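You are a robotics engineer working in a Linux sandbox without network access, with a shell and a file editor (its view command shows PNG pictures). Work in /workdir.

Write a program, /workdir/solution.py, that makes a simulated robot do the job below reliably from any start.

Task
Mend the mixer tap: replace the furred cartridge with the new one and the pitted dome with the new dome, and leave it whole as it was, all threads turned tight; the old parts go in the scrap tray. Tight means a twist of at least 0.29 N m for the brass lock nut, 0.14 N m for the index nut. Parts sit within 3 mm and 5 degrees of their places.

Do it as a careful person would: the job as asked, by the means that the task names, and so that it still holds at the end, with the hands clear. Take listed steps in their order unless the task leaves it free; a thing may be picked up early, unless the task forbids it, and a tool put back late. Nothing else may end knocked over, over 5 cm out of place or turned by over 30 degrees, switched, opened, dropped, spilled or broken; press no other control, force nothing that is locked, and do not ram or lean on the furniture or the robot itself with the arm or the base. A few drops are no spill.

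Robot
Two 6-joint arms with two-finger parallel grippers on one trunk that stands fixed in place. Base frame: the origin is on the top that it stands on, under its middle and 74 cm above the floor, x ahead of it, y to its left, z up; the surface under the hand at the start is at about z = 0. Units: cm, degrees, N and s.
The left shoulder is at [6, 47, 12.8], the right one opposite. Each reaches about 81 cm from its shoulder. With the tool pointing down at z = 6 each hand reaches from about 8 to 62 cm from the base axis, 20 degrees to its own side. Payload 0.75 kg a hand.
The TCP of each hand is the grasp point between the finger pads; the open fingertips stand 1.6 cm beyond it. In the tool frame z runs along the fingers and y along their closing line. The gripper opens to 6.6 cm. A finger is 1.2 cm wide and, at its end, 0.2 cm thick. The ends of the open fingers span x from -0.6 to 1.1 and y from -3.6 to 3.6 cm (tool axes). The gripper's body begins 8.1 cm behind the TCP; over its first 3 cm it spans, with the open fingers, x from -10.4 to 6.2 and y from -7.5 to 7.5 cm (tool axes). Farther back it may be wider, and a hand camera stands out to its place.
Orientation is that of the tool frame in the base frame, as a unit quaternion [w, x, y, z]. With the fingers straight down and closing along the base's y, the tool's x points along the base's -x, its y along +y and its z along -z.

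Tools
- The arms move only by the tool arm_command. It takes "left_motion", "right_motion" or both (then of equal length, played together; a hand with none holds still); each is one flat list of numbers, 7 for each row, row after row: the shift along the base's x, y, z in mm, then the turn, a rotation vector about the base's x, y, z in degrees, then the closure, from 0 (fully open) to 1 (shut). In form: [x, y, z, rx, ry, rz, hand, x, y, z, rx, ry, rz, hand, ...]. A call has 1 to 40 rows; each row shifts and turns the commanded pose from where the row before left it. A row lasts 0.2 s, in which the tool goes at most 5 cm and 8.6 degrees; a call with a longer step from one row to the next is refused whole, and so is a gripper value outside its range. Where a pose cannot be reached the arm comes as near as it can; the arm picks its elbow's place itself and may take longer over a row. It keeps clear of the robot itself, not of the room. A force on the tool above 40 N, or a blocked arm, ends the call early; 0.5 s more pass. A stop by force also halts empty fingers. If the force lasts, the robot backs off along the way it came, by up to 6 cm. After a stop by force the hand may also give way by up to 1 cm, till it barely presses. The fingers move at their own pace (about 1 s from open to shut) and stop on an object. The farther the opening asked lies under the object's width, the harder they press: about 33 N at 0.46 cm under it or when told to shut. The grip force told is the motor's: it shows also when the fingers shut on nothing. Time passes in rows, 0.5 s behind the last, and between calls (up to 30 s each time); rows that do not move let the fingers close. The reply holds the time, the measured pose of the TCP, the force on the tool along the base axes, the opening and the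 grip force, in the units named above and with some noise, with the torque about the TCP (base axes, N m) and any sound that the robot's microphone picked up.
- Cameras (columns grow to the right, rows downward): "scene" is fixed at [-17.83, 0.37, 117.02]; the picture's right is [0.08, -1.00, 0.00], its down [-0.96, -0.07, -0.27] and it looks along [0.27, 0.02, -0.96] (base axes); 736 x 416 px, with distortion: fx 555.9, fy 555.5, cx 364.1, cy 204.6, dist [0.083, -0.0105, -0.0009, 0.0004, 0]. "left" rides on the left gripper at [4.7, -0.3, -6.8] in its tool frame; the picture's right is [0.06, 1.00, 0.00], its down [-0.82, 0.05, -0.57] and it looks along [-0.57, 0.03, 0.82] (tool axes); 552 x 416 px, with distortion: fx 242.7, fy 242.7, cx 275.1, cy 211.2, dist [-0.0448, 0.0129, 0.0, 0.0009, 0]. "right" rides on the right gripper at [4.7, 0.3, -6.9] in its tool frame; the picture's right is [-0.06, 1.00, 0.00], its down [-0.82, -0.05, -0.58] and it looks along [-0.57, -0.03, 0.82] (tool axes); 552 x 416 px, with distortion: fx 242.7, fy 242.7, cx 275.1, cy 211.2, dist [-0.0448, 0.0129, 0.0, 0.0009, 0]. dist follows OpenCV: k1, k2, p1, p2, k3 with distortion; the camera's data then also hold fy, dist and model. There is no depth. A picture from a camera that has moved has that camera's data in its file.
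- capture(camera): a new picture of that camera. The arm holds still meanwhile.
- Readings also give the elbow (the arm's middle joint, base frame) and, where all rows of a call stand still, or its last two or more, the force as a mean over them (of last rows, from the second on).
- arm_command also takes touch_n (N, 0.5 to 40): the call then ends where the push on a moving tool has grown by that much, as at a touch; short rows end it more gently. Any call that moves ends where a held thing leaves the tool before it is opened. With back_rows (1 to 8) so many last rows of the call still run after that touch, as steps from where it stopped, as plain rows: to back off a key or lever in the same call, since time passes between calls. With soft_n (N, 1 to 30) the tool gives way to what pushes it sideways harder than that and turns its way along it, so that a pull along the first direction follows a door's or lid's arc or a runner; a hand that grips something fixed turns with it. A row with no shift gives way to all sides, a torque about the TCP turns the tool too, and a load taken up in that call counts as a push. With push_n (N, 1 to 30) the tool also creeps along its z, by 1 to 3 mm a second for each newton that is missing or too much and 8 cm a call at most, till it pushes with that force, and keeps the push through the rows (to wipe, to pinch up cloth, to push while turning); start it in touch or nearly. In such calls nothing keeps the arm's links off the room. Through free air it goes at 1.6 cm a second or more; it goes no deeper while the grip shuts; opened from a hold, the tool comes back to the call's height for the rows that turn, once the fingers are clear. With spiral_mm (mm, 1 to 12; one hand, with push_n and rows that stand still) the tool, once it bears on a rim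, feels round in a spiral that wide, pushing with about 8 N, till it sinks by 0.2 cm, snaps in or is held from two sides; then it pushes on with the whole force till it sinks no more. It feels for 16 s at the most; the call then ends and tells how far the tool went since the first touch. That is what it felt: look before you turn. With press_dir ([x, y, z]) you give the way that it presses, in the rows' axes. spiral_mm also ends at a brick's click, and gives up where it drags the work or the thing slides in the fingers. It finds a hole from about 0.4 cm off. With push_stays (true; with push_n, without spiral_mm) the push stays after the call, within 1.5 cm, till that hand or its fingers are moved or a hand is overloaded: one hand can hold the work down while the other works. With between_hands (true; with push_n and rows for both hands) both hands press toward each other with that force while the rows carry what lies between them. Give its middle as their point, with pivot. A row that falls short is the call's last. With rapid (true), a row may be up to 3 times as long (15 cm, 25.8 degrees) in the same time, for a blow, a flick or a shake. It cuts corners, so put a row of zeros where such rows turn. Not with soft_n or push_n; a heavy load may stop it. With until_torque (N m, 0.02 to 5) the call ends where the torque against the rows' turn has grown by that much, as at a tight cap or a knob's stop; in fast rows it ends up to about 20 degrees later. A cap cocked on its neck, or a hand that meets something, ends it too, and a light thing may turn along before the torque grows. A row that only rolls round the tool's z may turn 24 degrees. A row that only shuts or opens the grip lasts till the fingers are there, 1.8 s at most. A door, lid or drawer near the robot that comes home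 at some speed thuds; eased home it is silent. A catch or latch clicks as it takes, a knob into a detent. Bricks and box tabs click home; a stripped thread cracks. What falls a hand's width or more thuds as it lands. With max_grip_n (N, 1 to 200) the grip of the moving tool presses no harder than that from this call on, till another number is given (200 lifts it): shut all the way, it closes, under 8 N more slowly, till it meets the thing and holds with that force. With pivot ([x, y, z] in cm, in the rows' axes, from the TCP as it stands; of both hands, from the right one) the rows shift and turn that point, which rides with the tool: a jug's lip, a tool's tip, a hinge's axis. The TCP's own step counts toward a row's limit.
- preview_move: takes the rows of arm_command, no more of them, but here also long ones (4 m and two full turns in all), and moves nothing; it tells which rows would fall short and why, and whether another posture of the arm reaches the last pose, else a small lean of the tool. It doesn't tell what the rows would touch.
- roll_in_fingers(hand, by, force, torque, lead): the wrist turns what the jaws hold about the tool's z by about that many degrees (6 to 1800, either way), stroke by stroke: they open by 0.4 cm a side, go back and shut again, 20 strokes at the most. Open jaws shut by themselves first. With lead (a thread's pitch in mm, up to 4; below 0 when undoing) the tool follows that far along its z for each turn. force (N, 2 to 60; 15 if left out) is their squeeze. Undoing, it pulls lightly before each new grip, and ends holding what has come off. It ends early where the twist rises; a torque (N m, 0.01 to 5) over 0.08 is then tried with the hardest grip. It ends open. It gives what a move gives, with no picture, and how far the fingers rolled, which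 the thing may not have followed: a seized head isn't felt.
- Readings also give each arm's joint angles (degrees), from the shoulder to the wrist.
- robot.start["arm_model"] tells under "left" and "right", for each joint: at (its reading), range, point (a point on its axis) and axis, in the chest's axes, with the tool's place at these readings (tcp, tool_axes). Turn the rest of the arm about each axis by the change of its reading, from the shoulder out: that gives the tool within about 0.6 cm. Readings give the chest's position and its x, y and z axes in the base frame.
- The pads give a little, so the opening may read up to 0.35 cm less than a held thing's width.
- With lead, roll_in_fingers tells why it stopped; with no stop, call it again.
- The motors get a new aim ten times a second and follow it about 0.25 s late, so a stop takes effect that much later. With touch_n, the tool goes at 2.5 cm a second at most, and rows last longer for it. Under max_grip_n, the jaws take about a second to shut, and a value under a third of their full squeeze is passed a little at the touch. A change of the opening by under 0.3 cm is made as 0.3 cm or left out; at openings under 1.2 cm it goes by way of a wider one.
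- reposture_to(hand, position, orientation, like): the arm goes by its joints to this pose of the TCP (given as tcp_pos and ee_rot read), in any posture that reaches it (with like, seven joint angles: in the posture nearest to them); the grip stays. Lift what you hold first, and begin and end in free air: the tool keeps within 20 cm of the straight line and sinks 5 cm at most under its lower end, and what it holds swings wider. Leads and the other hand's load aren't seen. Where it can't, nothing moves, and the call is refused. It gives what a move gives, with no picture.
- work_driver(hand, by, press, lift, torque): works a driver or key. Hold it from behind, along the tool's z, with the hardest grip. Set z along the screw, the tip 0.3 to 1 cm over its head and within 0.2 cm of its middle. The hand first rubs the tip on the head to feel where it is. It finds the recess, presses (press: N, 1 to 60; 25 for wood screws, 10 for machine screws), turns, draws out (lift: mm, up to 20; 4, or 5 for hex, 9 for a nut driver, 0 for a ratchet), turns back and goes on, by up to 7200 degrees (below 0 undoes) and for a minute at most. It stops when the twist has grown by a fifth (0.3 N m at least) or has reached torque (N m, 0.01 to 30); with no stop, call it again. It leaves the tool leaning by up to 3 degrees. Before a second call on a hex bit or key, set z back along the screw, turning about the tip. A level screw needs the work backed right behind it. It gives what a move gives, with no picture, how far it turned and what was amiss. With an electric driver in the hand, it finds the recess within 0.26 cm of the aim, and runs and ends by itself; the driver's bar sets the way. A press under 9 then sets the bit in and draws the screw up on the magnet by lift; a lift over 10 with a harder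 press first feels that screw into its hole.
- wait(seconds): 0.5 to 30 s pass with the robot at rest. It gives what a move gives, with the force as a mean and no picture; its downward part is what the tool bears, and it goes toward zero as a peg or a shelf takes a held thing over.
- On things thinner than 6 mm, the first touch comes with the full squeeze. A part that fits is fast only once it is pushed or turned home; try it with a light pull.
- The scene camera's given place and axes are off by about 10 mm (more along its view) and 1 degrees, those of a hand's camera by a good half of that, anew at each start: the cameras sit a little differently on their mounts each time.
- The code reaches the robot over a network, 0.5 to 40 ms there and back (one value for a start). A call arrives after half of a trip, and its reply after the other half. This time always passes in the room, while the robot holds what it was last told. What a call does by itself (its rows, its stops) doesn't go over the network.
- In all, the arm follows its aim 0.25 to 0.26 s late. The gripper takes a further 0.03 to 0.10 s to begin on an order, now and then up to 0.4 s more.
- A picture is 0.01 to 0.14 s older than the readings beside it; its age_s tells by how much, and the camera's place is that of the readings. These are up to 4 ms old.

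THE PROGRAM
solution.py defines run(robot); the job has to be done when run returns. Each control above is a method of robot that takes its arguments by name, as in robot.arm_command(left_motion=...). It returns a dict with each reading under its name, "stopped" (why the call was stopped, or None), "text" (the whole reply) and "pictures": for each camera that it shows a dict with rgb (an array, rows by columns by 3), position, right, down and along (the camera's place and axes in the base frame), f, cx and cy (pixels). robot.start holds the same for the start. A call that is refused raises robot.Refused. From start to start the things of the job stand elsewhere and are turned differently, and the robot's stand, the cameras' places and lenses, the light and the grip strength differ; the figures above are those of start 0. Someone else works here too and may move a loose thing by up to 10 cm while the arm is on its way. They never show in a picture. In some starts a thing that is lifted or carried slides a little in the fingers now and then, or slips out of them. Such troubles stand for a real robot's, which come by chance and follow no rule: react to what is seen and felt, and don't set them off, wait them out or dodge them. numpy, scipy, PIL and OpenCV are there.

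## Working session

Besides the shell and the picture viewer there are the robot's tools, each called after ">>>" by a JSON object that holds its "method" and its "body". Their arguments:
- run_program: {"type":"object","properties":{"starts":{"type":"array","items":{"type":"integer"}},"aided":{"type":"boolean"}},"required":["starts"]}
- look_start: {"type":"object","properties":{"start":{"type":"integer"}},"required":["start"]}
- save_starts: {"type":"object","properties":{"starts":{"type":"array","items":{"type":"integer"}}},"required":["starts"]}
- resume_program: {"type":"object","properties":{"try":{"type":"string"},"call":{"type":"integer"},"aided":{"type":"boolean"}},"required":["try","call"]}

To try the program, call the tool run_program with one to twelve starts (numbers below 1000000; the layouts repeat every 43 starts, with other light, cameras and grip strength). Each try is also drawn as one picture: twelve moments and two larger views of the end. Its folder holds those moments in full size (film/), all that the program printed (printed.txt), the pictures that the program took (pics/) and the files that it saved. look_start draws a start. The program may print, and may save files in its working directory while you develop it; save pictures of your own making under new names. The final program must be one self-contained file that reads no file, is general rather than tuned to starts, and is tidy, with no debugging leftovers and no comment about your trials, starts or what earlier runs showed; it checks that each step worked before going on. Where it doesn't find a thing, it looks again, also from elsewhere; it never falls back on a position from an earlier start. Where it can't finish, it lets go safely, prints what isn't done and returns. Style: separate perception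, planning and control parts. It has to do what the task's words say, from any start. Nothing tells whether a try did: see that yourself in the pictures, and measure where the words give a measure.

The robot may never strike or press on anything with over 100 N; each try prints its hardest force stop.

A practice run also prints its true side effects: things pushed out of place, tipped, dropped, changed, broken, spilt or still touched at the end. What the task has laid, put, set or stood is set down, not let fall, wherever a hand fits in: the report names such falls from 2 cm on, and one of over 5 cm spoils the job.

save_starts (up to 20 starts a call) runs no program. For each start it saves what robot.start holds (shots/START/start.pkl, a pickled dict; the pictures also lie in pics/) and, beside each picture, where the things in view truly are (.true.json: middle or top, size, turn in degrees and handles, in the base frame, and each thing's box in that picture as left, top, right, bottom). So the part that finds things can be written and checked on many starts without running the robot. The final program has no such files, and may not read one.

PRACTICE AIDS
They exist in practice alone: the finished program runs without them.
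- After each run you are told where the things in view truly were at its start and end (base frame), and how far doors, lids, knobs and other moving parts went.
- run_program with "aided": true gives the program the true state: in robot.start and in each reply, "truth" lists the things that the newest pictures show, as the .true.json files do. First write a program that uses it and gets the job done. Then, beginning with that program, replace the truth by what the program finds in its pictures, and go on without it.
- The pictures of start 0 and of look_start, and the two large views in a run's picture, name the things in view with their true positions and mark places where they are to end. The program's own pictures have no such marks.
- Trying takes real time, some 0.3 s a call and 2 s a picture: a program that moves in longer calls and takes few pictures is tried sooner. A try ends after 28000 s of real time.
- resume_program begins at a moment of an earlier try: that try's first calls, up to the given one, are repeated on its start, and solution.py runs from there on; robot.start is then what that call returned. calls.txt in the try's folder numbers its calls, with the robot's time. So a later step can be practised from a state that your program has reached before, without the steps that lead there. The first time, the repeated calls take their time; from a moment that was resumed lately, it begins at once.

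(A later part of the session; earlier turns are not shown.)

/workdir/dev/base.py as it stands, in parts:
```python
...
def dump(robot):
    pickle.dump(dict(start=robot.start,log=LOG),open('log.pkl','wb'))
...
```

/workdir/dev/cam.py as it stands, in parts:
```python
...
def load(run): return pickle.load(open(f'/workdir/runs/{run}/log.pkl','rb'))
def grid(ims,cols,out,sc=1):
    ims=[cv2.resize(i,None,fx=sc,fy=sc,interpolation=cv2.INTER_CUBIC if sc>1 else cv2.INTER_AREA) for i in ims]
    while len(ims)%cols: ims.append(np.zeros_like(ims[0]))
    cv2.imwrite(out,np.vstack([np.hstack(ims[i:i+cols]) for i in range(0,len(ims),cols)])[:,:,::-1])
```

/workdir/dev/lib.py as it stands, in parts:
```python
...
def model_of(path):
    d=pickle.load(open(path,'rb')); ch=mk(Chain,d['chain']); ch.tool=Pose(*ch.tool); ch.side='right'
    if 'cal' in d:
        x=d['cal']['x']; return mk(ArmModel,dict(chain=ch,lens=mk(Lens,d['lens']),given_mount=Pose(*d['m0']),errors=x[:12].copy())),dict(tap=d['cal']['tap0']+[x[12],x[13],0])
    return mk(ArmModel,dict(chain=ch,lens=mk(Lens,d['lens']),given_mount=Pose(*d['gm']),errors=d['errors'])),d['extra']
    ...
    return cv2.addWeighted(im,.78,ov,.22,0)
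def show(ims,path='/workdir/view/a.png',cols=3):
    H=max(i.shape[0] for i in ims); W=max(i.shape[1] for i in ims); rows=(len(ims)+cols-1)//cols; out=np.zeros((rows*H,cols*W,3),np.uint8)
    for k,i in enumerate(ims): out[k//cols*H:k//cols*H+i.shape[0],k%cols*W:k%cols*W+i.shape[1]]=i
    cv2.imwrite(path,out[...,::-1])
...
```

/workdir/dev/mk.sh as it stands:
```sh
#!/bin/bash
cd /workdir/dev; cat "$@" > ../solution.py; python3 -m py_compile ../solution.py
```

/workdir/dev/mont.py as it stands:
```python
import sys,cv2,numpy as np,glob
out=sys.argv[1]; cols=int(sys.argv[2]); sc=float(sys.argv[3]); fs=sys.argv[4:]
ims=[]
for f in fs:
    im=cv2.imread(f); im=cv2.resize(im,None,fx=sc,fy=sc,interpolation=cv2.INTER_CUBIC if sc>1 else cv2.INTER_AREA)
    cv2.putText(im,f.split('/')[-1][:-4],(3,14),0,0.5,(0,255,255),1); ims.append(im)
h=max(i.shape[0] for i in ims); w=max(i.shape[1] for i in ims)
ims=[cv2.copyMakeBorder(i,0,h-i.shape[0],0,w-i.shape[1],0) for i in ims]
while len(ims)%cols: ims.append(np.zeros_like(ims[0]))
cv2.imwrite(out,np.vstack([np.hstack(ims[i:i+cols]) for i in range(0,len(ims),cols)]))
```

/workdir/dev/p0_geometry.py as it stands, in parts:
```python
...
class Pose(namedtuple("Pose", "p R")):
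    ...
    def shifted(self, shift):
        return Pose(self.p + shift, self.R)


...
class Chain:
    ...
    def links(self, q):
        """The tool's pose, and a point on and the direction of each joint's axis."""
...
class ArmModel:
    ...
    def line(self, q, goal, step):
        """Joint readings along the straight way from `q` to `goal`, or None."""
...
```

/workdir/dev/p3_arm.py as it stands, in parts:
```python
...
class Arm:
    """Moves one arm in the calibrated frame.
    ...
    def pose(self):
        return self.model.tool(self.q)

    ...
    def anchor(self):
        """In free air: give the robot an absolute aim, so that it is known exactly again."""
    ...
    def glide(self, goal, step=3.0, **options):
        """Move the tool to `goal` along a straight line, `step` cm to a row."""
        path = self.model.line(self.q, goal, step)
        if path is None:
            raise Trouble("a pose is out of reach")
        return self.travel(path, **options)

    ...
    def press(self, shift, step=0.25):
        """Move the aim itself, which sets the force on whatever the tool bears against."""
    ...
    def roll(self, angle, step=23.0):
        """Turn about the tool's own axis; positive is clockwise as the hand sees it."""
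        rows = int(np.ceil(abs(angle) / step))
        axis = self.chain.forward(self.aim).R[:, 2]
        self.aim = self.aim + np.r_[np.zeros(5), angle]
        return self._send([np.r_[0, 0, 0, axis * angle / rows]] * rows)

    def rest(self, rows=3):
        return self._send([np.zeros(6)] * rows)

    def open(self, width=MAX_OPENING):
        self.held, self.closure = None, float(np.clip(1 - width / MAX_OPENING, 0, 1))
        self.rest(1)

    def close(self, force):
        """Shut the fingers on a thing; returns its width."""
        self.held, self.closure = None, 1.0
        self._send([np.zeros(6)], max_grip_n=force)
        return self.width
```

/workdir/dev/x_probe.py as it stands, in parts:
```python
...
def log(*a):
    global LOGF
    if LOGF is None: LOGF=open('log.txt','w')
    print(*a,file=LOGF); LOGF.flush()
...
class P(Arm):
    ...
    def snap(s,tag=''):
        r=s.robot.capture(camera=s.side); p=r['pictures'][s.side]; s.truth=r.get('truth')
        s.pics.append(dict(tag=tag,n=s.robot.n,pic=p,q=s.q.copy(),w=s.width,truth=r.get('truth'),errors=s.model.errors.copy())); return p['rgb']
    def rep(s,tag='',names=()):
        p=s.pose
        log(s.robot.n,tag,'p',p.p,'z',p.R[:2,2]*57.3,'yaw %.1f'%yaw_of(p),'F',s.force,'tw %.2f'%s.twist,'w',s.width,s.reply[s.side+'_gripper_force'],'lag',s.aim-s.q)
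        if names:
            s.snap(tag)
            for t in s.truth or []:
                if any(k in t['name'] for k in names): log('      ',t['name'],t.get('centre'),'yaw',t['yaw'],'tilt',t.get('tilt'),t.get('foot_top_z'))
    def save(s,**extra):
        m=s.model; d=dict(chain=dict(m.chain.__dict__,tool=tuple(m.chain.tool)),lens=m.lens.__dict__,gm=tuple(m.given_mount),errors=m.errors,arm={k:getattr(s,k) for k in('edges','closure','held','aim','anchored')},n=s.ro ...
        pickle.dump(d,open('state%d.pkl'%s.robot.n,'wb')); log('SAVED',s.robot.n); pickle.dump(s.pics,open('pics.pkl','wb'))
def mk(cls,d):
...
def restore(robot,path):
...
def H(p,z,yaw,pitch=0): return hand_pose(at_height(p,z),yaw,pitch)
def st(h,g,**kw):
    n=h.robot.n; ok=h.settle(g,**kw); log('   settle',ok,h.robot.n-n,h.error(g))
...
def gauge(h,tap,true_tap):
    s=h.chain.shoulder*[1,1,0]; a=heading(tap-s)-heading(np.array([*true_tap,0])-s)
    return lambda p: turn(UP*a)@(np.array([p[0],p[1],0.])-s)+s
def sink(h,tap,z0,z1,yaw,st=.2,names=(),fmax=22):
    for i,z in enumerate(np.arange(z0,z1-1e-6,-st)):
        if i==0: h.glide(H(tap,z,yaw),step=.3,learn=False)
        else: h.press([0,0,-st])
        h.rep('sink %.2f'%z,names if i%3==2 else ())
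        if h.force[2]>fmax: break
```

```bash
cd /workdir; dev/L; python3 dev/mont.py view/b.png 4 .8 $(ls runs/018*/pics/*_right.png | head -8)
```

```text
/workdir/runs/018_start0
   settle True 1 [-0.03 -0.07  0.15]
   settle True 0 [0.03 0.01 0.2 ]
393 at p [ 8.38 -9.06  5.4 ] z [-0.18  0.  ] yaw -10.1 F [-0.3  1.2  2.3] tw 0.13 w 6.59 0.0 lag [ 0.34 -0.59  0.36 -0.17 -0.17  0.42]
       new cartridge [7.4, -9.0, 5.0] yaw -125.0 tilt 0 [0.0, 10.0]
395 gripped p [ 8.37 -9.05  5.34] z [-0.18  0.09] yaw -10.0 F [1.4 1.3 4.3] tw 0.02 w 3.35 33.0 lag [ 0.33 -0.61  0.26 -0.17  0.04  0.42]
       new cartridge [7.5, -8.7, 5.0] yaw -126.0 tilt 0 [0.0, 10.0]
397 lifted p [ 8.27 -8.92  8.84] z [-0.1  0.1] yaw -10.3 F [ 0.3 -0.4 -5.1] tw 0.04 w 3.35 33.2 lag [ 0.12 -1.78 -0.76 -0.1   0.25 -0.02]
       new cartridge [7.3, -8.6, 8.5] yaw -126.0 tilt 0 [3.5, 13.5]
400 over p [20.09 -5.55 23.04] z [-0.02 -0.27] yaw 72.9 F [-3.6 -8.3 -4.7] tw -0.09 w 3.35 32.8 lag [-0.35 -0.72 -0.5   0.1  -0.14 -0.62]
       new cartridge [19.0, -5.0, 22.7] yaw -43.0 tilt 0 [17.7, 27.8]
   settle True 8 [0.01 0.02 0.11]
410 over p [20.03 -5.59 19.99] z [-0.3  -0.42] yaw 73.1 F [2.4 6.1 0.5] tw -0.01 w 3.35 32.6 lag [-0.31 -2.01  0.56  0.03 -0.65 -0.38]
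       new cartridge [19.0, -5.0, 19.7] yaw -43.0 tilt 0 [14.7, 24.7]
SAVED 411
412 sink 19.80 p [20.13 -5.46 19.72] z [-0.13  0.01] yaw 72.7 F [2.4 8.5 1.7] tw 0.11 w 3.35 33.4 lag [-0.25 -2.35  1.06 -0.1  -0.63 -0.09]
413 sink 19.55 p [20.12 -5.5  19.49] z [-0.15 -0.07] yaw 72.7 F [3.2 8.9 2.1] tw 0.08 w 3.35 32.7 lag [-0.24 -2.35  1.08 -0.1  -0.73 -0.13]
414 sink 19.30 p [20.1  -5.56 19.25] z [-0.15 -0.05] yaw 72.7 F [2.5 7.8 1.6] tw 0.10 w 3.35 32.8 lag [-0.25 -2.21  0.9  -0.1  -0.67 -0.16]
       new cartridge [19.1, -5.0, 18.9] yaw -43.0 tilt 0 [13.9, 23.9]
416 sink 19.05 p [20.09 -5.58 18.97] z [-0.15 -0.05] yaw 72.7 F [ 3.9 10.   1.8] tw 0.06 w 3.35 32.9 lag [-0.25 -2.19  0.82 -0.1  -0.62 -0.2 ]
417 sink 18.80 p [20.09 -5.58 18.97] z [-0.1  0.1] yaw 72.7 F [2.  7.6 3.9] tw 0.06 w 3.35 33.2 lag [-0.24 -2.06  1.12 -0.1  -0.88 -0.24]
418 sink 18.55 p [20.08 -5.59 18.97] z [-0.04  0.28] yaw 72.7 F [1.3 7.  4.8] tw -0.01 w 3.35 33.3 lag [-0.25 -1.89  1.33 -0.1  -1.07 -0.28]
       new cartridge [19.1, -5.0, 18.7] yaw -43.0 tilt 0 [13.6, 23.7]
420 sink 18.30 p [20.07 -5.62 18.81] z [-0.02  0.32] yaw 72.7 F [2.1 7.4 4.9] tw -0.03 w 3.35 33.3 lag [-0.25 -1.79  1.36 -0.09 -1.15 -0.31]
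421 sink 18.05 p [20.05 -5.65 18.8 ] z [0.1  0.69] yaw 72.7 F [2.7 6.9 6.4] tw 0.05 w 3.35 33.0 lag [-0.26 -1.43  1.29 -0.1  -1.05 -0.35]
422 sink 17.80 p [20.04 -5.67 18.79] z [0.21 1.04] yaw 72.7 F [1.9 5.9 8.3] tw 0.05 w 3.35 33.1 lag [-0.27 -1.1   1.27 -0.1  -1.   -0.39]
       new cartridge [19.0, -5.1, 18.5] yaw -43.0 tilt 1 [13.4, 23.5]
424 sink 17.55 p [20.03 -5.67 18.72] z [0.28 1.26] yaw 72.7 F [1.1 5.2 9.7] tw 0.01 w 3.35 33.1 lag [-0.28 -0.91  1.34 -0.1  -1.02 -0.43]
425 sink 17.30 p [20.02 -5.66 18.67] z [0.33 1.31] yaw 72.7 F [0.5 3.2 9.3] tw 0.03 w 3.35 33.2 lag [-0.31 -0.85  1.64 -0.06 -1.32 -0.46]
426 sink 17.05 p [20.03 -5.68 18.43] z [0.35 1.33] yaw 72.7 F [0.6 4.4 9. ] tw -0.02 w 3.35 32.6 lag [-0.29 -0.79  1.58 -0.05 -1.28 -0.5 ]
       new cartridge [19.0, -5.1, 18.1] yaw -43.0 tilt 1 [13.1, 23.2]
428 sink 16.80 p [20.05 -5.69 18.1 ] z [0.37 1.37] yaw 72.7 F [1.5 4.6 8.9] tw -0.02 w 3.35 33.2 lag [-0.27 -0.76  1.38 -0.04 -1.06 -0.54]
429 sink 16.55 p [20.02 -5.66 17.89] z [0.38 1.46] yaw 72.7 F [ 1.   3.7 10.5] tw -0.06 w 3.35 33.1 lag [-0.3  -0.72  1.4  -0.05 -1.04 -0.57]
430 sink 16.30 p [20.04 -5.69 17.68] z [0.41 1.49] yaw 72.7 F [1.5 4.1 9.7] tw -0.06 w 3.35 33.0 lag [-0.28 -0.65  1.37 -0.03 -1.04 -0.61]
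       new cartridge [19.0, -5.1, 17.4] yaw -43.0 tilt 1 [12.3, 22.4]
432 sink 16.05 p [20.01 -5.68 17.52] z [0.4  1.51] yaw 72.7 F [0.5 4.  9.8] tw -0.06 w 3.35 33.5 lag [-0.31 -0.61  1.49 -0.04 -1.18 -0.65]
433 sink 15.80 p [20.04 -5.66 17.31] z [0.42 1.55] yaw 72.7 F [1.  3.1 9.9] tw -0.07 w 3.35 32.7 lag [-0.29 -0.62  1.58 -0.03 -1.22 -0.68]
434 sink 15.55 p [20.02 -5.67 17.16] z [0.43 1.6 ] yaw 72.7 F [ 0.1  3.4 10.2] tw -0.09 w 3.35 32.6 lag [-0.31 -0.53  1.64 -0.03 -1.32 -0.72]
       new cartridge [19.0, -5.1, 16.9] yaw -43.0 tilt 2 [11.8, 21.9]
436 sink 15.30 p [20.01 -5.68 17.06] z [0.43 1.61] yaw 72.7 F [ 0.   0.  10.9] tw -0.07 w 3.35 33.1 lag [-0.31 -0.46  1.83 -0.03 -1.57 -0.76]
437 sink 15.05 p [20.04 -5.69 16.73] z [0.48 1.68] yaw 72.8 F [-0.6  3.5 10.7] tw -0.06 w 3.35 32.7 lag [-0.27 -0.41  1.61 -0.   -1.31 -0.69]
438 sink 14.80 p [20.02 -5.7  16.51] z [0.49 1.77] yaw 72.8 F [ 0.4  2.  10.6] tw -0.12 w 3.35 33.1 lag [-0.29 -0.32  1.54 -0.01 -1.24 -0.73]
       new cartridge [19.0, -5.1, 16.2] yaw -43.0 tilt 2 [11.2, 21.3]
440 sink 14.55 p [20.01 -5.69 16.38] z [0.5  1.81] yaw 72.8 F [ 0.5  1.1 11.4] tw -0.09 w 3.35 32.5 lag [-0.31 -0.26  1.69 -0.01 -1.4  -0.77]
440 end p [20.01 -5.69 16.38] z [0.5  1.81] yaw 72.8 F [ 0.5  1.1 11.4] tw -0.09 w 3.35 32.5 lag [-0.31 -0.26  1.69 -0.01 -1.4  -0.77]
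       new cartridge [19.0, -5.1, 16.1] yaw -43.0 tilt 2 [11.0, 21.2]
SAVED 441
```

View /workdir/view/b.png

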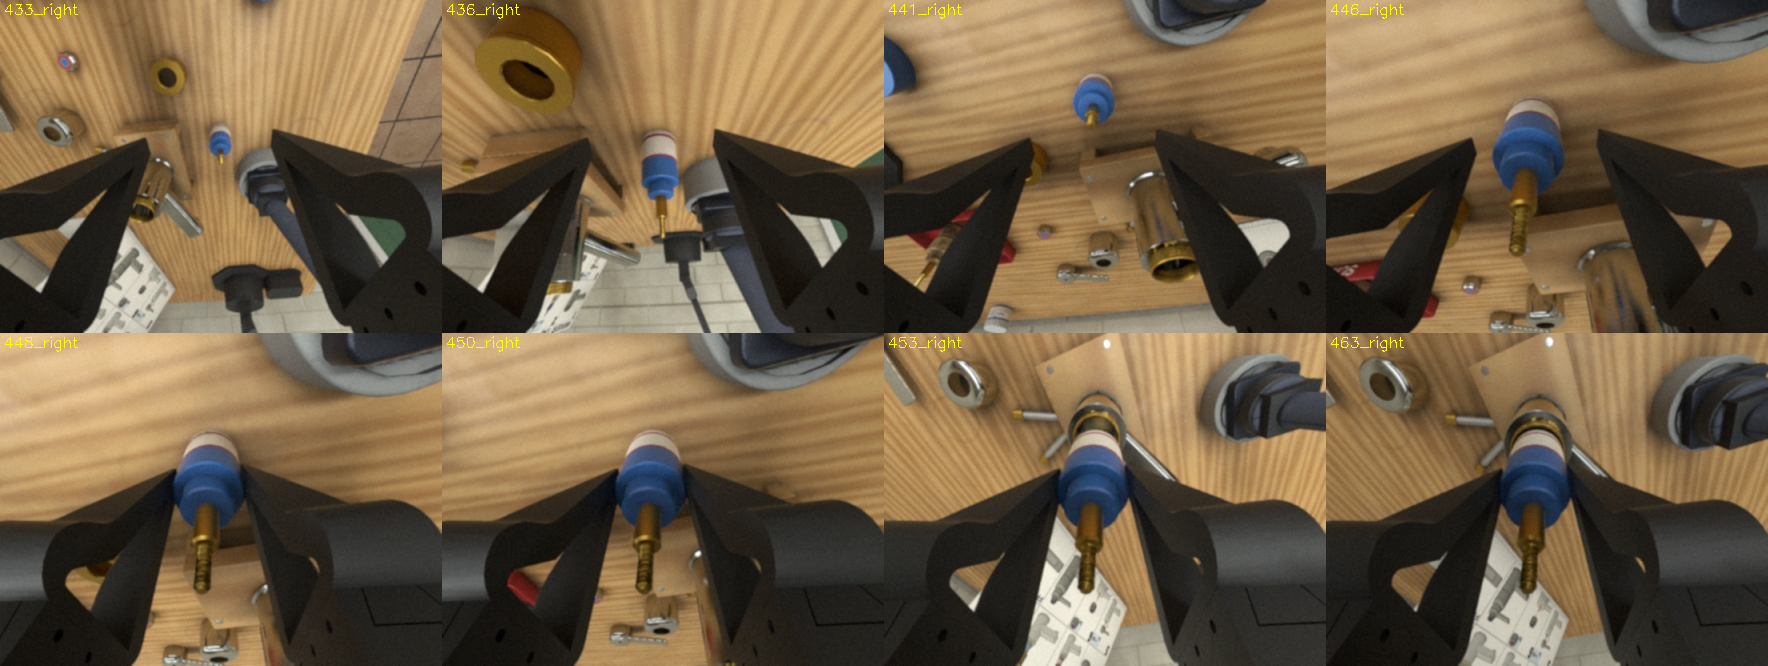

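```bash
cd /workdir; python3 - <<'E'
p='/workdir/dev/x_probe.py'; s=open(p).read()
s=s.replace('''    pics=[]
''','''    pics=[]; trace=[]
    def _call(s,name,**kw):
        try: return Arm._call(s,name,**kw)
        finally: s.trace.append((s.robot.n,s.q.copy(),s.aim.copy(),s.force,s.torque,s.width))
''').replace("pickle.dump(s.pics,open('pics.pkl','wb'))","pickle.dump(s.pics,open('pics.pkl','wb')); pickle.dump(s.trace,open('trace.pkl','wb'))")
s+='''
def pick(h,c,z,y,force,name,top=12):
    h.glide(H(c,top,y)); h.glide(H(c,z+3,y),step=1); st(h,H(c,z+3,y),within=.08); h.rest(); h.snap('before pick'); h.glide(H(c,z,y),step=.5); st(h,H(c,z,y),within=.06); h.rep('at',[name])
    h.held=h.close(force); h.rep('gripped',[name]); h.glide(H(c,z+4,y),step=.5); h.rep('lifted',[name])
'''
open(p,'w').write(s)
E
cat > dev/x_run.py <<'E'
def run(robot):
    h,X=restore(robot,'/workdir/runs/018_start0/state441.pkl')
    tap=X['tap']; rad=73; G=gauge(h,tap,(19,-5))
    for i in range(8): h.press([0,0,-.25]); h.rest(); h.rep('push',['new cart'] if i%2 else [])
    h.press([0,0,3.3]); h.rep('relaxed',['new cart']); h.open(); h.glide(H(tap,24,rad),step=1); h.rep('let go',['new cart']); h.save(**X)
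    c=G((13.5,-19.5)); y=rad+120
    h.glide(H(c,24,y)); pick(h,c,2.7,y,20,'lock'); h.glide(H(c,24.5,y)); h.glide(H(tap,24.5,y)); st(h,H(tap,24.3,y),within=.1); h.rep('over',['lock'])
    h.glide(H(tap,19.5,y),step=1); st(h,H(tap,19.5,y),point=(0,0,2.7)); h.glide(H(tap,17.3,y),step=.5); st(h,H(tap,17.3,y),point=(0,0,2.7)); h.rep('over',['lock']); h.save(**X)
    sink(h,tap,17,15.5,y,.2,['lock'],10); h.rep('end',['lock']); h.save(**X)
    z=h.pose.p[2]
    for k in range(6):
        for i in range(6):
            h.roll(40); h.rest(); h.rep('r',['lock'] if i%3==2 else [])
            if h.twist>.22: break
        if h.twist>.22: break
        z=h.pose.p[2]; h.press([0,0,.4]); h.open(5.9); h.roll(-240); st(h,H(tap,z,y),within=.06); h.close(15); h.glide(h.pose.shifted([0,0,-.25]),learn=False)
    h.save(**X)
E
dev/mk.sh p0_geometry.py p3_arm.py x_probe.py x_run.py
```

```text
(no output)
```

>>> {"method": "resume_program", "body": {"try": "runs/018_start0", "call": 441, "aided": true}}

```text
start 0: the program ran to its end; ended at 641 s after 171 calls; force stops 0; side effects: mixer nut is still touched; picture: runs/019_start0/film.png
truly, at the start (base frame, cm): new cartridge middle [7.4, -9.0, 5.0], turned -125.0 degrees; new dome middle [33.2, -14.1, 2.2], turned -94.0 degrees; tap lever middle [17.3, -2.0, 19.0], turned -150.0 degrees; index nut middle [19.0, -5.0, 20.5], turned -150.0 degrees; pitted dome middle [19.0, -5.0, 15.1], turned -150.0 degrees; mixer scrap top [26.5, -38.0, 0.4], turned -91.0 degrees; tap leaflet middle [41.9, 30.2, 13.3], turned -86.0 degrees; scrap tray middle [26.5, -38.0, 1.3], turned -91.0 degrees; large float middle [0.0, -29.0, 1.3], turned -79.0 degrees
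truly, at the end (base frame, cm): new cartridge middle [19.0, -5.1, 15.6], turned -44.0 degrees; new dome middle [33.2, -14.1, 2.2], turned -94.0 degrees; brass lock nut middle [19.0, -5.0, 14.7], turned -63.0 degrees; tap lever middle [41.4, -20.6, 1.7], turned 180.0 degrees; index nut middle [27.6, -23.1, 0.8], turned 66.0 degrees; furred cartridge middle [23.7, -37.8, 5.4], turned 167.0 degrees; pitted dome middle [29.0, -37.8, 2.6], turned 174.0 degrees; tap leaflet middle [41.9, 30.2, 13.3], turned -86.0 degrees; large float middle [0.0, -29.0, 1.3], turned -79.0 degrees; scrap tray middle [26.5, -38.0, 1.3], turned -91.0 degrees
```

```bash
cd /workdir; dev/L | cut -c1-130
```

```text
/workdir/runs/019_start0
443 push p [20.04 -5.7  16.16] z [0.56 1.93] yaw 72.9 F [-0.3  1.  10.6] tw -0.12 w 3.35 32.8 lag [-0.28 -0.14  1.56  0.01 -1.27 -
445 push p [20.04 -5.7  16.03] z [0.56 1.93] yaw 72.9 F [-0.2 -0.5 11. ] tw -0.10 w 3.35 32.5 lag [-0.28 -0.1   1.75  0.02 -1.49 -
       new cartridge [19.0, -5.1, 15.7] yaw -43.0 tilt 2 [10.7, 20.8]
448 push p [20.01 -5.7  15.94] z [0.54 1.93] yaw 72.9 F [-0.3  2.1 15.2] tw -0.04 w 3.35 32.8 lag [-0.31 -0.04  1.95  0.01 -1.76 -
450 push p [20.01 -5.69 15.93] z [0.71 2.4 ] yaw 72.9 F [ 0.1  0.6 15.9] tw -0.07 w 3.35 32.8 lag [-0.31  0.37  1.81  0.02 -1.53 -
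       new cartridge [19.0, -5.1, 15.6] yaw -43.0 tilt 1 [10.6, 20.7]
453 push p [20.06 -5.61 15.9 ] z [0.82 2.71] yaw 73.0 F [-0.2 -0.3 18. ] tw -0.03 w 3.35 33.1 lag [-0.29  0.5   2.05  0.04 -1.56 -
455 push p [20.06 -5.6  15.88] z [0.93 3.03] yaw 73.1 F [-2.1 -0.8 21.7] tw -0.01 w 3.35 33.1 lag [-0.29  0.79  2.07  0.04 -1.53 -
       new cartridge [19.1, -5.0, 15.6] yaw -43.0 tilt 0 [10.6, 20.6]
458 push p [20.06 -5.6  15.88] z [0.95 3.1 ] yaw 73.1 F [-1.7 -1.1 22.5] tw -0.06 w 3.35 32.6 lag [-0.29  0.93  2.34  0.05 -1.88 -
460 push p [20.06 -5.6  15.87] z [0.99 3.22] yaw 73.1 F [-1.3 -1.  24.7] tw -0.04 w 3.35 32.8 lag [-0.3   1.12  2.54  0.06 -2.13 -
       new cartridge [19.0, -5.0, 15.6] yaw -43.0 tilt 0 [10.6, 20.6]
462 relaxed p [20.01 -5.65 15.94] z [0.12 0.95] yaw 73.1 F [ -2.2   0.3 -13. ] tw 0.15 w 3.35 33.2 lag [-0.28 -1.43  0.02 -0.13  0
       new cartridge [19.0, -5.1, 15.7] yaw -43.0 tilt 0 [10.7, 20.7]
465 let go p [19.95 -5.46 24.3 ] z [-0.26 -0.11] yaw 72.7 F [-2.6 -8.8 -5.4] tw 0.13 w 6.55 0.1 lag [ 0.23 -1.06  0.76 -0.17 -1.27
       new cartridge [19.0, -5.1, 15.7] yaw -43.0 tilt 0 [10.7, 20.7]
SAVED 466
   settle True 4 [0.06 0.03 0.19]
   settle True 4 [0.01 0.04 0.09]
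480 at p [ 14.22 -19.75   2.61] z [0.26 0.4 ] yaw -166.8 F [ 1.1  0.8 -0.2] tw -0.05 w 6.55 0.1 lag [ 0.17  0.31  0.67  0.06 -1.16
       brass lock nut [13.5, -19.5, 1.7] yaw -57.0 tilt 0 [0.0, 3.3]
482 gripped p [ 14.15 -19.82   2.62] z [0.23 0.08] yaw -166.5 F [ 0.5 -0.3  2.8] tw -0.02 w 4.75 18.8 lag [ 0.03  0.29  0.73  0.14
       brass lock nut [13.5, -19.4, 1.7] yaw -57.0 tilt 0 [0.0, 3.3]
484 lifted p [ 14.16 -19.71   6.65] z [ 0.11 -0.09] yaw -166.8 F [-0.7 -0.4 -5.6] tw 0.06 w 4.75 18.2 lag [-0.44 -1.07  0.03  0.3 
       brass lock nut [13.5, -19.2, 5.7] yaw -57.0 tilt 0 [4.0, 7.4]
   settle True 3 [ 0.03 -0.05  0.09]
490 over p [20.01 -5.52 24.21] z [-0.29 -0.2 ] yaw -167.0 F [3.1 9.  1.7] tw -0.10 w 4.75 19.2 lag [ 0.22 -2.69  2.29 -0.07 -1.85 
       brass lock nut [19.0, -5.0, 23.2] yaw -57.0 tilt 1 [21.6, 24.9]
   settle True 2 [0.02 0.04 0.09]
   settle True 8 [-0.04  0.03 -0.08]
503 over p [20.08 -5.6  17.38] z [ 0.15 -0.16] yaw -166.9 F [ 1.   0.8 -3.9] tw 0.05 w 4.75 18.9 lag [-0.38 -2.33  0.8   0.3  -1.4
       brass lock nut [19.1, -5.0, 16.4] yaw -57.0 tilt 0 [14.7, 18.1]
SAVED 504
505 sink 17.00 p [20.04 -5.54 17.3 ] z [0.05 0.14] yaw -167.0 F [2.6 8.8 0.6] tw 0.06 w 4.75 18.0 lag [-0.36 -2.25  1.98  0.26 -1.
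506 sink 16.80 p [20.03 -5.56 17.09] z [0.03 0.1 ] yaw -167.0 F [3.1 7.8 0.7] tw 0.06 w 4.75 18.4 lag [-0.37 -2.24  1.94  0.26 -1.
507 sink 16.60 p [19.98 -5.61 16.79] z [-0.    0.03] yaw -166.9 F [ 3.2  8.6 -0.5] tw 0.04 w 4.75 18.6 lag [-0.4  -2.2   1.68  0.2
       brass lock nut [19.0, -5.0, 15.8] yaw -57.0 tilt 0 [14.2, 17.5]
509 sink 16.40 p [20.   -5.55 16.71] z [0.05 0.19] yaw -166.9 F [1.9 7.6 1.2] tw -0.02 w 4.75 18.0 lag [-0.4  -2.18  1.9   0.26 -1
510 sink 16.20 p [20.   -5.59 16.54] z [0.06 0.21] yaw -167.0 F [1.7 8.4 0.8] tw -0.03 w 4.75 18.0 lag [-0.39 -2.09  1.82  0.27 -1
511 sink 16.00 p [20.01 -5.64 16.27] z [0.05 0.13] yaw -167.0 F [1.4 8.1 0. ] tw -0.01 w 4.75 18.6 lag [-0.36 -2.07  1.66  0.28 -1
       brass lock nut [19.0, -5.0, 15.3] yaw -57.0 tilt 0 [13.7, 17.0]
513 sink 15.80 p [20.   -5.57 16.19] z [0.02 0.36] yaw -167.0 F [2.6 7.2 0.4] tw -0.01 w 4.75 18.1 lag [-0.36 -2.04  1.85  0.18 -1
514 sink 15.60 p [19.97 -5.6  16.11] z [0.   0.33] yaw -167.0 F [1.3 6.1 1.6] tw -0.03 w 4.75 19.0 lag [-0.38 -1.95  1.93  0.18 -1
514 end p [19.97 -5.6  16.11] z [0.   0.33] yaw -167.0 F [1.3 6.1 1.6] tw -0.03 w 4.75 19.0 lag [-0.38 -1.95  1.93  0.18 -1.93 -0.
       brass lock nut [19.0, -5.0, 15.1] yaw -57.0 tilt 0 [13.4, 16.8]
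SAVED 515
517 r p [19.97 -5.57 16.08] z [-0.02  0.64] yaw -206.7 F [3.2 9.8 3.1] tw 0.12 w 4.75 19.1 lag [-0.34 -1.83  1.72  0.05 -1.55 -0.0
519 r p [20.02 -5.53 16.06] z [0.07 0.86] yaw -246.6 F [3.6 8.4 1.9] tw 0.17 w 4.75 18.1 lag [-0.3  -1.79  1.6   0.08 -1.23  0.18]
521 r p [20.05 -5.53 16.05] z [0.17 0.84] yaw 73.4 F [2.6 9.4 3.1] tw 0.12 w 4.75 17.8 lag [-0.3  -1.8   1.61  0.17 -1.22  0.18]
       brass lock nut [19.0, -5.0, 15.1] yaw -177.0 tilt 0 [13.4, 16.7]
524 r p [20.06 -5.56 16.04] z [0.17 0.81] yaw 33.6 F [1.9 8.7 0.1] tw 0.18 w 4.75 18.2 lag [-0.28 -1.77  1.54  0.18 -1.21  0.38]
526 r p [20.07 -5.6  16.03] z [0.16 0.74] yaw -6.7 F [ 2.   4.6 -1.3] tw 0.14 w 4.75 18.4 lag [-0.26 -1.75  1.5   0.19 -1.25  0.08
528 r p [20.04 -5.63 16.01] z [0.11 0.62] yaw -46.6 F [ 1.4  3.9 -2.2] tw 0.13 w 4.75 18.7 lag [-0.28 -1.77  1.49  0.18 -1.35  0.1
       brass lock nut [19.0, -5.0, 15.0] yaw 63.0 tilt 0 [13.3, 16.7]
   settle True 1 [ 0.    0.06 -0.1 ]
537 r p [20.06 -5.61 16.08] z [-0.04 -0.08] yaw -206.3 F [2.7 4.  9.7] tw 0.14 w 4.75 13.1 lag [ 0.26 -0.82  1.78  0.07 -1.78  0.0
539 r p [20.05 -5.63 16.06] z [-0.05 -0.11] yaw -246.2 F [ 0.4 -1.5  2.7] tw 0.18 w 4.75 12.5 lag [ 0.26 -0.81  1.71  0.06 -1.76  
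541 r p [20.01 -5.6  16.03] z [-0.08 -0.11] yaw 73.8 F [0.9 0.5 2.8] tw 0.14 w 4.75 13.4 lag [ 0.21 -0.85  1.72  0.04 -1.73  0.12]
       brass lock nut [19.0, -5.0, 15.0] yaw -57.0 tilt 0 [13.3, 16.6]
544 r p [20.   -5.58 16.01] z [-0.15 -0.04] yaw 33.6 F [0.9 2.1 5.8] tw 0.15 w 4.75 12.7 lag [ 0.23 -0.86  1.69 -0.05 -1.65 -0.08]
546 r p [20.   -5.56 15.99] z [-0.09  0.02] yaw -6.3 F [2.5 3.5 9. ] tw 0.12 w 4.75 12.6 lag [ 0.2  -0.84  1.63 -0.02 -1.53  0.02]
548 r p [20.01 -5.56 15.97] z [0.02 0.08] yaw -46.1 F [2.2 3.  4.9] tw 0.15 w 4.75 13.2 lag [ 0.18 -0.78  1.5   0.07 -1.38  0.22]
       brass lock nut [19.0, -5.0, 14.9] yaw -176.0 tilt 0 [13.3, 16.6]
   settle True 2 [-0.02  0.02 -0.05]
558 r p [20.1  -5.61 15.98] z [0.55 0.09] yaw -205.9 F [1.3 2.3 8.3] tw 0.12 w 4.68 13.4 lag [ 0.08 -0.74  1.51  0.13 -1.87  0.28]
560 r p [20.05 -5.66 15.97] z [0.43 0.05] yaw -246.1 F [0.6 0.2 7.2] tw 0.17 w 4.68 13.1 lag [ 0.09 -0.66  1.38  0.03 -1.88  0.08]
562 r p [19.99 -5.67 15.94] z [ 0.3  -0.01] yaw 73.6 F [-0.2 -0.5  4.1] tw 0.13 w 4.68 13.3 lag [ 0.07 -0.68  1.34 -0.08 -1.92 -0.
       brass lock nut [19.0, -5.0, 14.9] yaw 64.0 tilt 0 [13.2, 16.5]
565 r p [19.94 -5.64 15.92] z [0.33 0.07] yaw 34.0 F [-0.2 -2.1  4. ] tw 0.13 w 4.68 13.4 lag [-0.01 -0.66  1.27 -0.07 -1.79  0.08
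567 r p [19.93 -5.57 15.9 ] z [0.38 0.26] yaw -6.0 F [0.4 1.  5. ] tw 0.15 w 4.68 13.1 lag [-0.05 -0.65  1.23 -0.09 -1.55  0.08]
569 r p [19.95 -5.52 15.88] z [0.51 0.38] yaw -45.7 F [ 0.1 -1.4  2.7] tw 0.14 w 4.68 12.8 lag [-0.08 -0.66  1.2  -0.   -1.36  0.2
       brass lock nut [19.0, -5.0, 14.8] yaw -55.0 tilt 0 [13.2, 16.5]
   settle True 7 [ 0.02 -0.04 -0.1 ]
584 r p [20.09 -5.6  15.92] z [0.57 0.18] yaw -206.1 F [-0.3 -2.2  6.3] tw 0.14 w 4.75 12.8 lag [ 0.07 -0.81  1.67  0.13 -1.92  0.
586 r p [20.04 -5.65 15.9 ] z [0.5  0.01] yaw -246.1 F [-0.8 -3.2  4.7] tw 0.13 w 4.75 13.4 lag [ 0.04 -0.82  1.66  0.12 -2.08  0.
588 r p [19.99 -5.65 15.87] z [0.45 0.21] yaw 73.9 F [0.7 2.4 8.2] tw 0.13 w 4.75 13.2 lag [ 0.02 -0.68  1.4   0.01 -1.79  0.03]
       brass lock nut [19.0, -5.0, 14.8] yaw -175.0 tilt 0 [13.1, 16.4]
591 r p [19.97 -5.65 15.86] z [0.49 0.25] yaw 33.8 F [1.3 3.1 7.6] tw 0.14 w 4.75 13.2 lag [-0.02 -0.64  1.32  0.04 -1.7  -0.07]
593 r p [19.96 -5.6  15.84] z [0.51 0.34] yaw -6.0 F [-0.8  1.   3.2] tw 0.13 w 4.75 12.9 lag [-0.05 -0.67  1.32  0.03 -1.58  0.13
595 r p [19.95 -5.54 15.82] z [0.52 0.42] yaw -46.0 F [ 0.2 -0.2  1.3] tw 0.15 w 4.75 12.6 lag [-0.08 -0.72  1.36  0.01 -1.48  0.0
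       brass lock nut [19.0, -5.0, 14.7] yaw 65.0 tilt 0 [13.1, 16.4]
   settle True 2 [-0.04 -0.04 -0.03]
605 r p [20.02 -5.6  15.8 ] z [0.88 0.48] yaw -205.9 F [1.9 2.  6.3] tw 0.17 w 4.72 16.3 lag [-0.11 -0.65  1.5  -0.06 -1.5   0.19]
607 r p [19.98 -5.58 15.78] z [0.88 0.54] yaw -245.9 F [0.7 0.3 4.3] tw 0.21 w 4.72 15.6 lag [-0.16 -0.63  1.43 -0.08 -1.39  0.09]
609 r p [19.98 -5.58 15.75] z [0.87 0.51] yaw 74.3 F [1.3 1.4 3.3] tw 0.22 w 4.72 15.7 lag [-0.16 -0.66  1.42 -0.08 -1.38  0.29]
       brass lock nut [19.0, -5.0, 14.7] yaw -52.0 tilt 0 [13.0, 16.3]
612 r p [19.74 -5.77 15.72] z [0.65 0.14] yaw 34.6 F [ 0.2 -1.1  5.5] tw 0.32 w 4.68 13.7 lag [-0.34 -0.46  1.06 -0.17 -1.65  0.39
SAVED 612
```

```bash
cd /workdir; python3 - <<'E'
import sys; sys.path.insert(0,'/workdir/dev')
from lib import *
import matplotlib; matplotlib.use('Agg'); import matplotlib.pyplot as plt
m,X=model_of('runs/019_start0/state612.pkl'); T=pickle.load(open('runs/019_start0/trace.pkl','rb'))
tau=[];lag=[]
for n,q,a,F,Tq,w in T:
    pose,pts,ax=m.chain.links(q); J=np.r_[np.cross(ax,(pose.p-pts)/100).T,ax.T]
    tau.append(-J.T@np.r_[F,Tq]); lag.append(a-q)
tau=np.array(tau);lag=np.array(lag)
fig,A=plt.subplots(2,3,figsize=(16,9))
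for j in range(6):
    A.flat[j].scatter(lag[:,j],tau[:,j],c=np.arange(len(T)),s=12); A.flat[j].grid(); A.flat[j].set_title('j%d'%(j+1)); print(j,np.polyfit(lag[:,j],tau[:,j],1))
plt.tight_layout(); plt.savefig('view/a.png',dpi=80)
E
```

```text
Traceback (most recent call last):
  File "<stdin>", line 3, in <module>
ModuleNotFoundError: No module named 'matplotlib'
```

View /workdir/view/a.png

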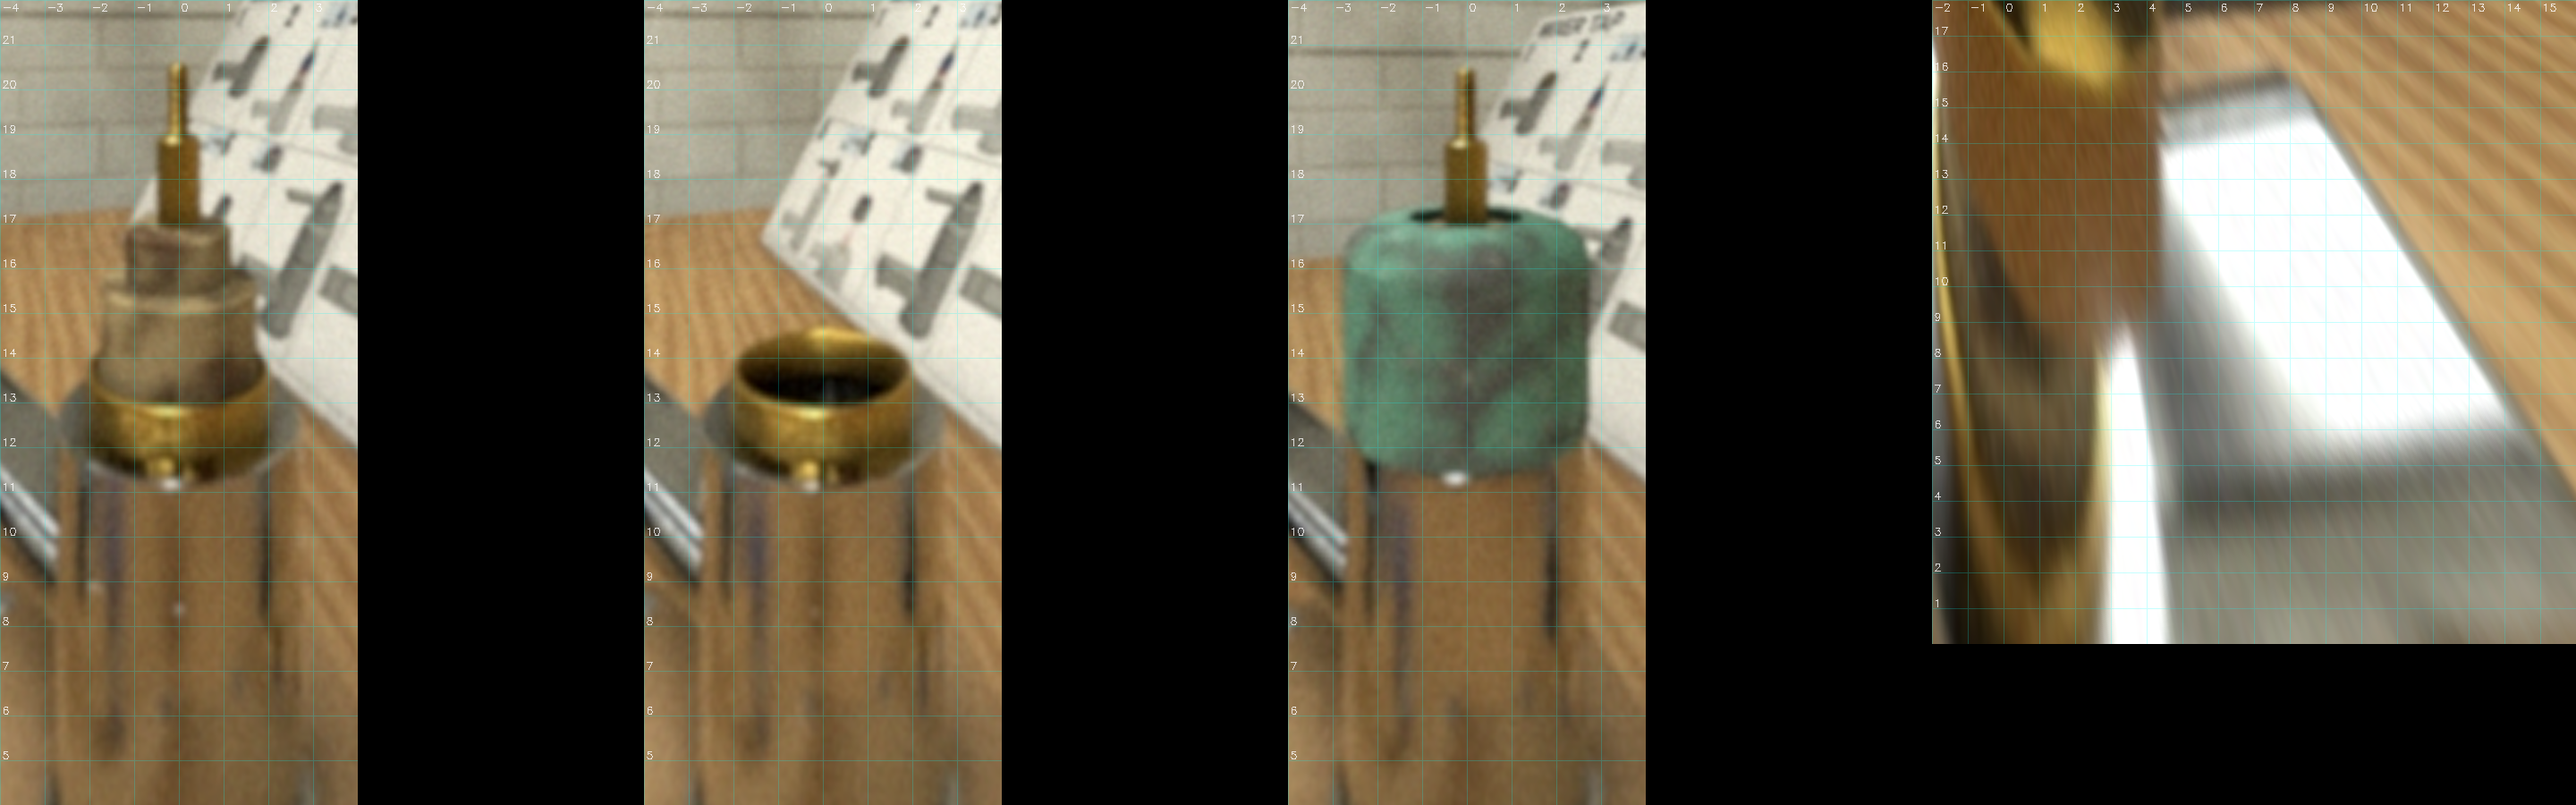

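```bash
cd /workdir; cat >> dev/lib.py <<'E'
def scatter(x,y,title='',W=520,H=400,c=None):
    x=np.asarray(x,float);y=np.asarray(y,float); im=np.full((H,W,3),255,np.uint8); x0,x1,y0,y1=x.min(),x.max()+1e-9,y.min(),y.max()+1e-9
    U=lambda v:int(40+(v-x0)/(x1-x0)*(W-50)); V=lambda v:int(H-25-(v-y0)/(y1-y0)*(H-45))
    def ticks(a,b):
        s=10**np.floor(np.log10((b-a)/4)); s*=[1,2,5,10][int(np.searchsorted([1.5,3.5,7.5],(b-a)/5/s))]; return np.arange(np.ceil(a/s)*s,b,s)
    for t in ticks(x0,x1): cv2.line(im,(U(t),0),(U(t),H-20),(215,)*3); cv2.putText(im,'%g'%round(t,3),(U(t)-10,H-6),0,.4,(0,0,0))
    for t in ticks(y0,y1): cv2.line(im,(35,V(t)),(W,V(t)),(215,)*3); cv2.putText(im,'%g'%round(t,3),(2,V(t)+4),0,.4,(0,0,0))
    c=np.linspace(0,1,len(x)) if c is None else c; cols=cv2.applyColorMap((np.asarray(c)*255).astype(np.uint8)[:,None],cv2.COLORMAP_JET)[:,0,::-1]
    for a,b,k in zip(x,y,cols): cv2.circle(im,(U(a),V(b)),2,tuple(int(v) for v in k),-1)
    cv2.putText(im,title,(50,14),0,.5,(0,0,0)); return im
E
python3 - <<'E'
import sys; sys.path.insert(0,'/workdir/dev')
from lib import *
m,X=model_of('runs/019_start0/state612.pkl'); T=pickle.load(open('runs/019_start0/trace.pkl','rb'))
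tau=[];lag=[]
for n,q,a,F,Tq,w in T:
    pose,pts,ax=m.chain.links(q); J=np.r_[np.cross(ax,(pose.p-pts)/100).T,ax.T]
    tau.append(-J.T@np.r_[F,Tq]); lag.append(a-q)
tau=np.array(tau);lag=np.array(lag)
for j in range(6): print(j,np.polyfit(lag[:,j],tau[:,j],1))
show([scatter(lag[:,j],tau[:,j],'j%d torque vs lag'%(j+1)) for j in range(6)])
E
```

```text
0 [0.76 0.05]
1 [2.33 3.38]
2 [ 3.52 -3.62]
3 [ 0.3  -0.01]
4 [0.07 0.23]
5 [0.19 0.09]
```

View /workdir/view/a.png

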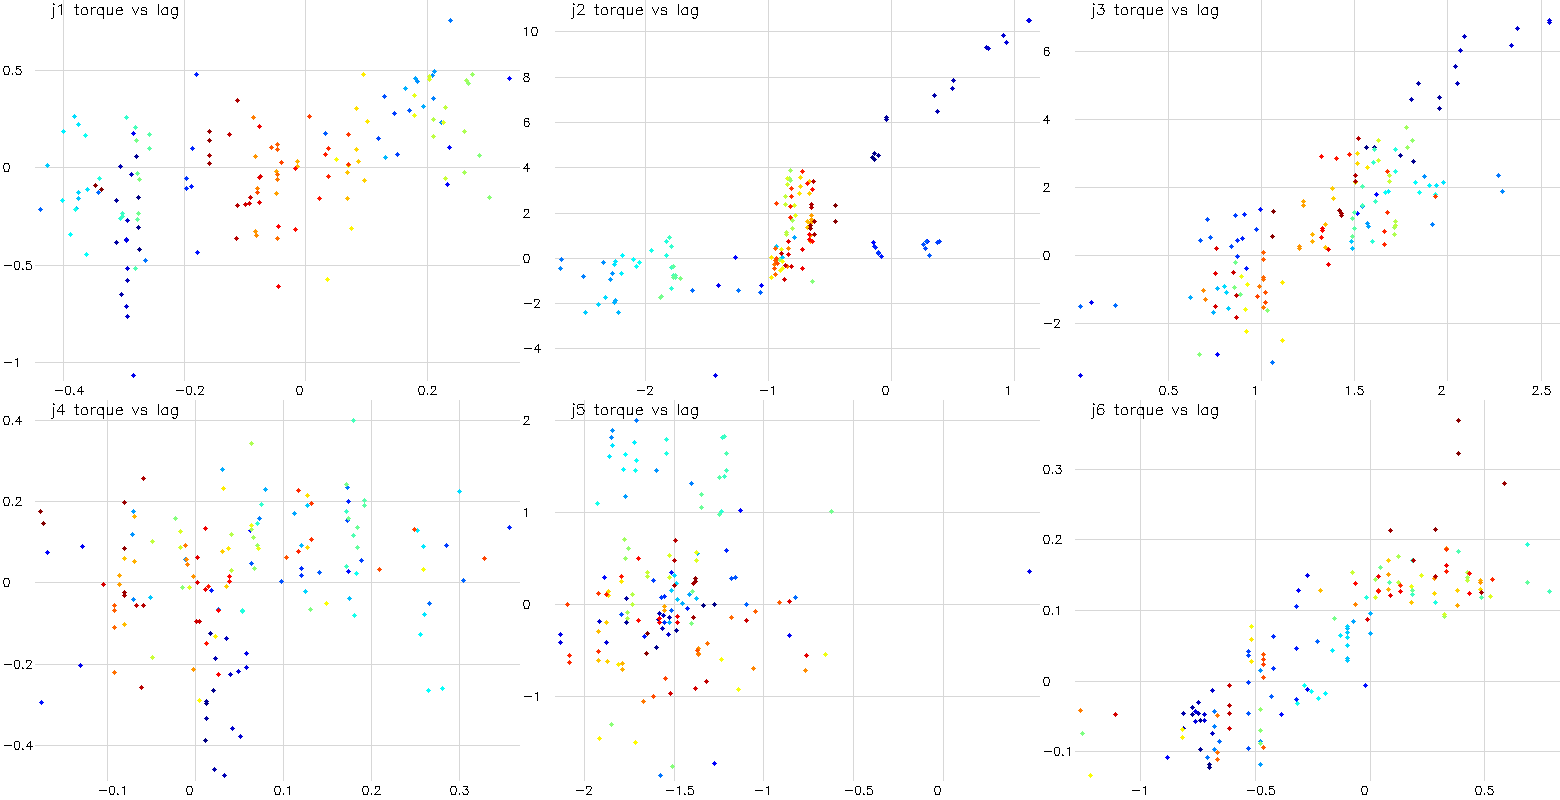

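```bash
cd /workdir; cat > dev/x_run.py <<'E'
def run(robot):
    h,X=restore(robot,'/workdir/runs/019_start0/state612.pkl')
    tap=X['tap']; rad=73; G=gauge(h,tap,(19,-5))
    h.close(30)
    for i in range(12):
        h.roll(2); h.rep('t')
        if h.twist>.62: break
    h.roll(-1.5); h.open(); h.glide(H(tap,23,rad),step=1); h.rep('up',['lock'])
    def cyc(tag):
        h.press([0,0,-1.5],step=.5); h.rep(tag+' down'); h.press([0,0,1.5],step=.5); h.rep(tag+' up')
    cyc('before'); h.anchor(); h.rep('anch'); h.press([0,0,1.],step=.5); cyc('after')
    for i in range(25): h.press([0,0,-.1]); log('   ',h.q,h.aim-h.q,h.pose.p,h.force)
    h.press([0,0,2.5],step=.5); cyc('after steps')
    h.save(**X)
E
dev/mk.sh p0_geometry.py p3_arm.py x_probe.py x_run.py
```

```text
(no output)
```

>>> {"method": "resume_program", "body": {"try": "runs/019_start0", "call": 612, "aided": true}}

```text
start 0: the program ran to its end; ended at 676 s after 40 calls; force stops 0; side effects: none; picture: runs/020_start0/film.png
truly, at the start (base frame, cm): new cartridge middle [7.4, -9.0, 5.0], turned -125.0 degrees; new dome middle [33.2, -14.1, 2.2], turned -94.0 degrees; tap lever middle [17.3, -2.0, 19.0], turned -150.0 degrees; index nut middle [19.0, -5.0, 20.5], turned -150.0 degrees; pitted dome middle [19.0, -5.0, 15.1], turned -150.0 degrees; mixer scrap top [26.5, -38.0, 0.4], turned -91.0 degrees; tap leaflet middle [41.9, 30.2, 13.3], turned -86.0 degrees; scrap tray middle [26.5, -38.0, 1.3], turned -91.0 degrees; large float middle [0.0, -29.0, 1.3], turned -79.0 degrees
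truly, at the end (base frame, cm): new cartridge middle [19.0, -5.1, 15.6], turned -44.0 degrees; new dome middle [33.2, -14.1, 2.2], turned -94.0 degrees; brass lock nut middle [19.0, -5.0, 14.7], turned -62.0 degrees; tap lever middle [41.4, -20.6, 1.7], turned 180.0 degrees; index nut middle [27.6, -23.1, 0.8], turned 66.0 degrees; furred cartridge middle [23.7, -37.8, 5.4], turned 167.0 degrees; pitted dome middle [29.0, -37.8, 2.6], turned 174.0 degrees; tap leaflet middle [41.9, 30.2, 13.3], turned -86.0 degrees; large float middle [0.0, -29.0, 1.3], turned -79.0 degrees; scrap tray middle [26.5, -38.0, 1.3], turned -91.0 degrees
```

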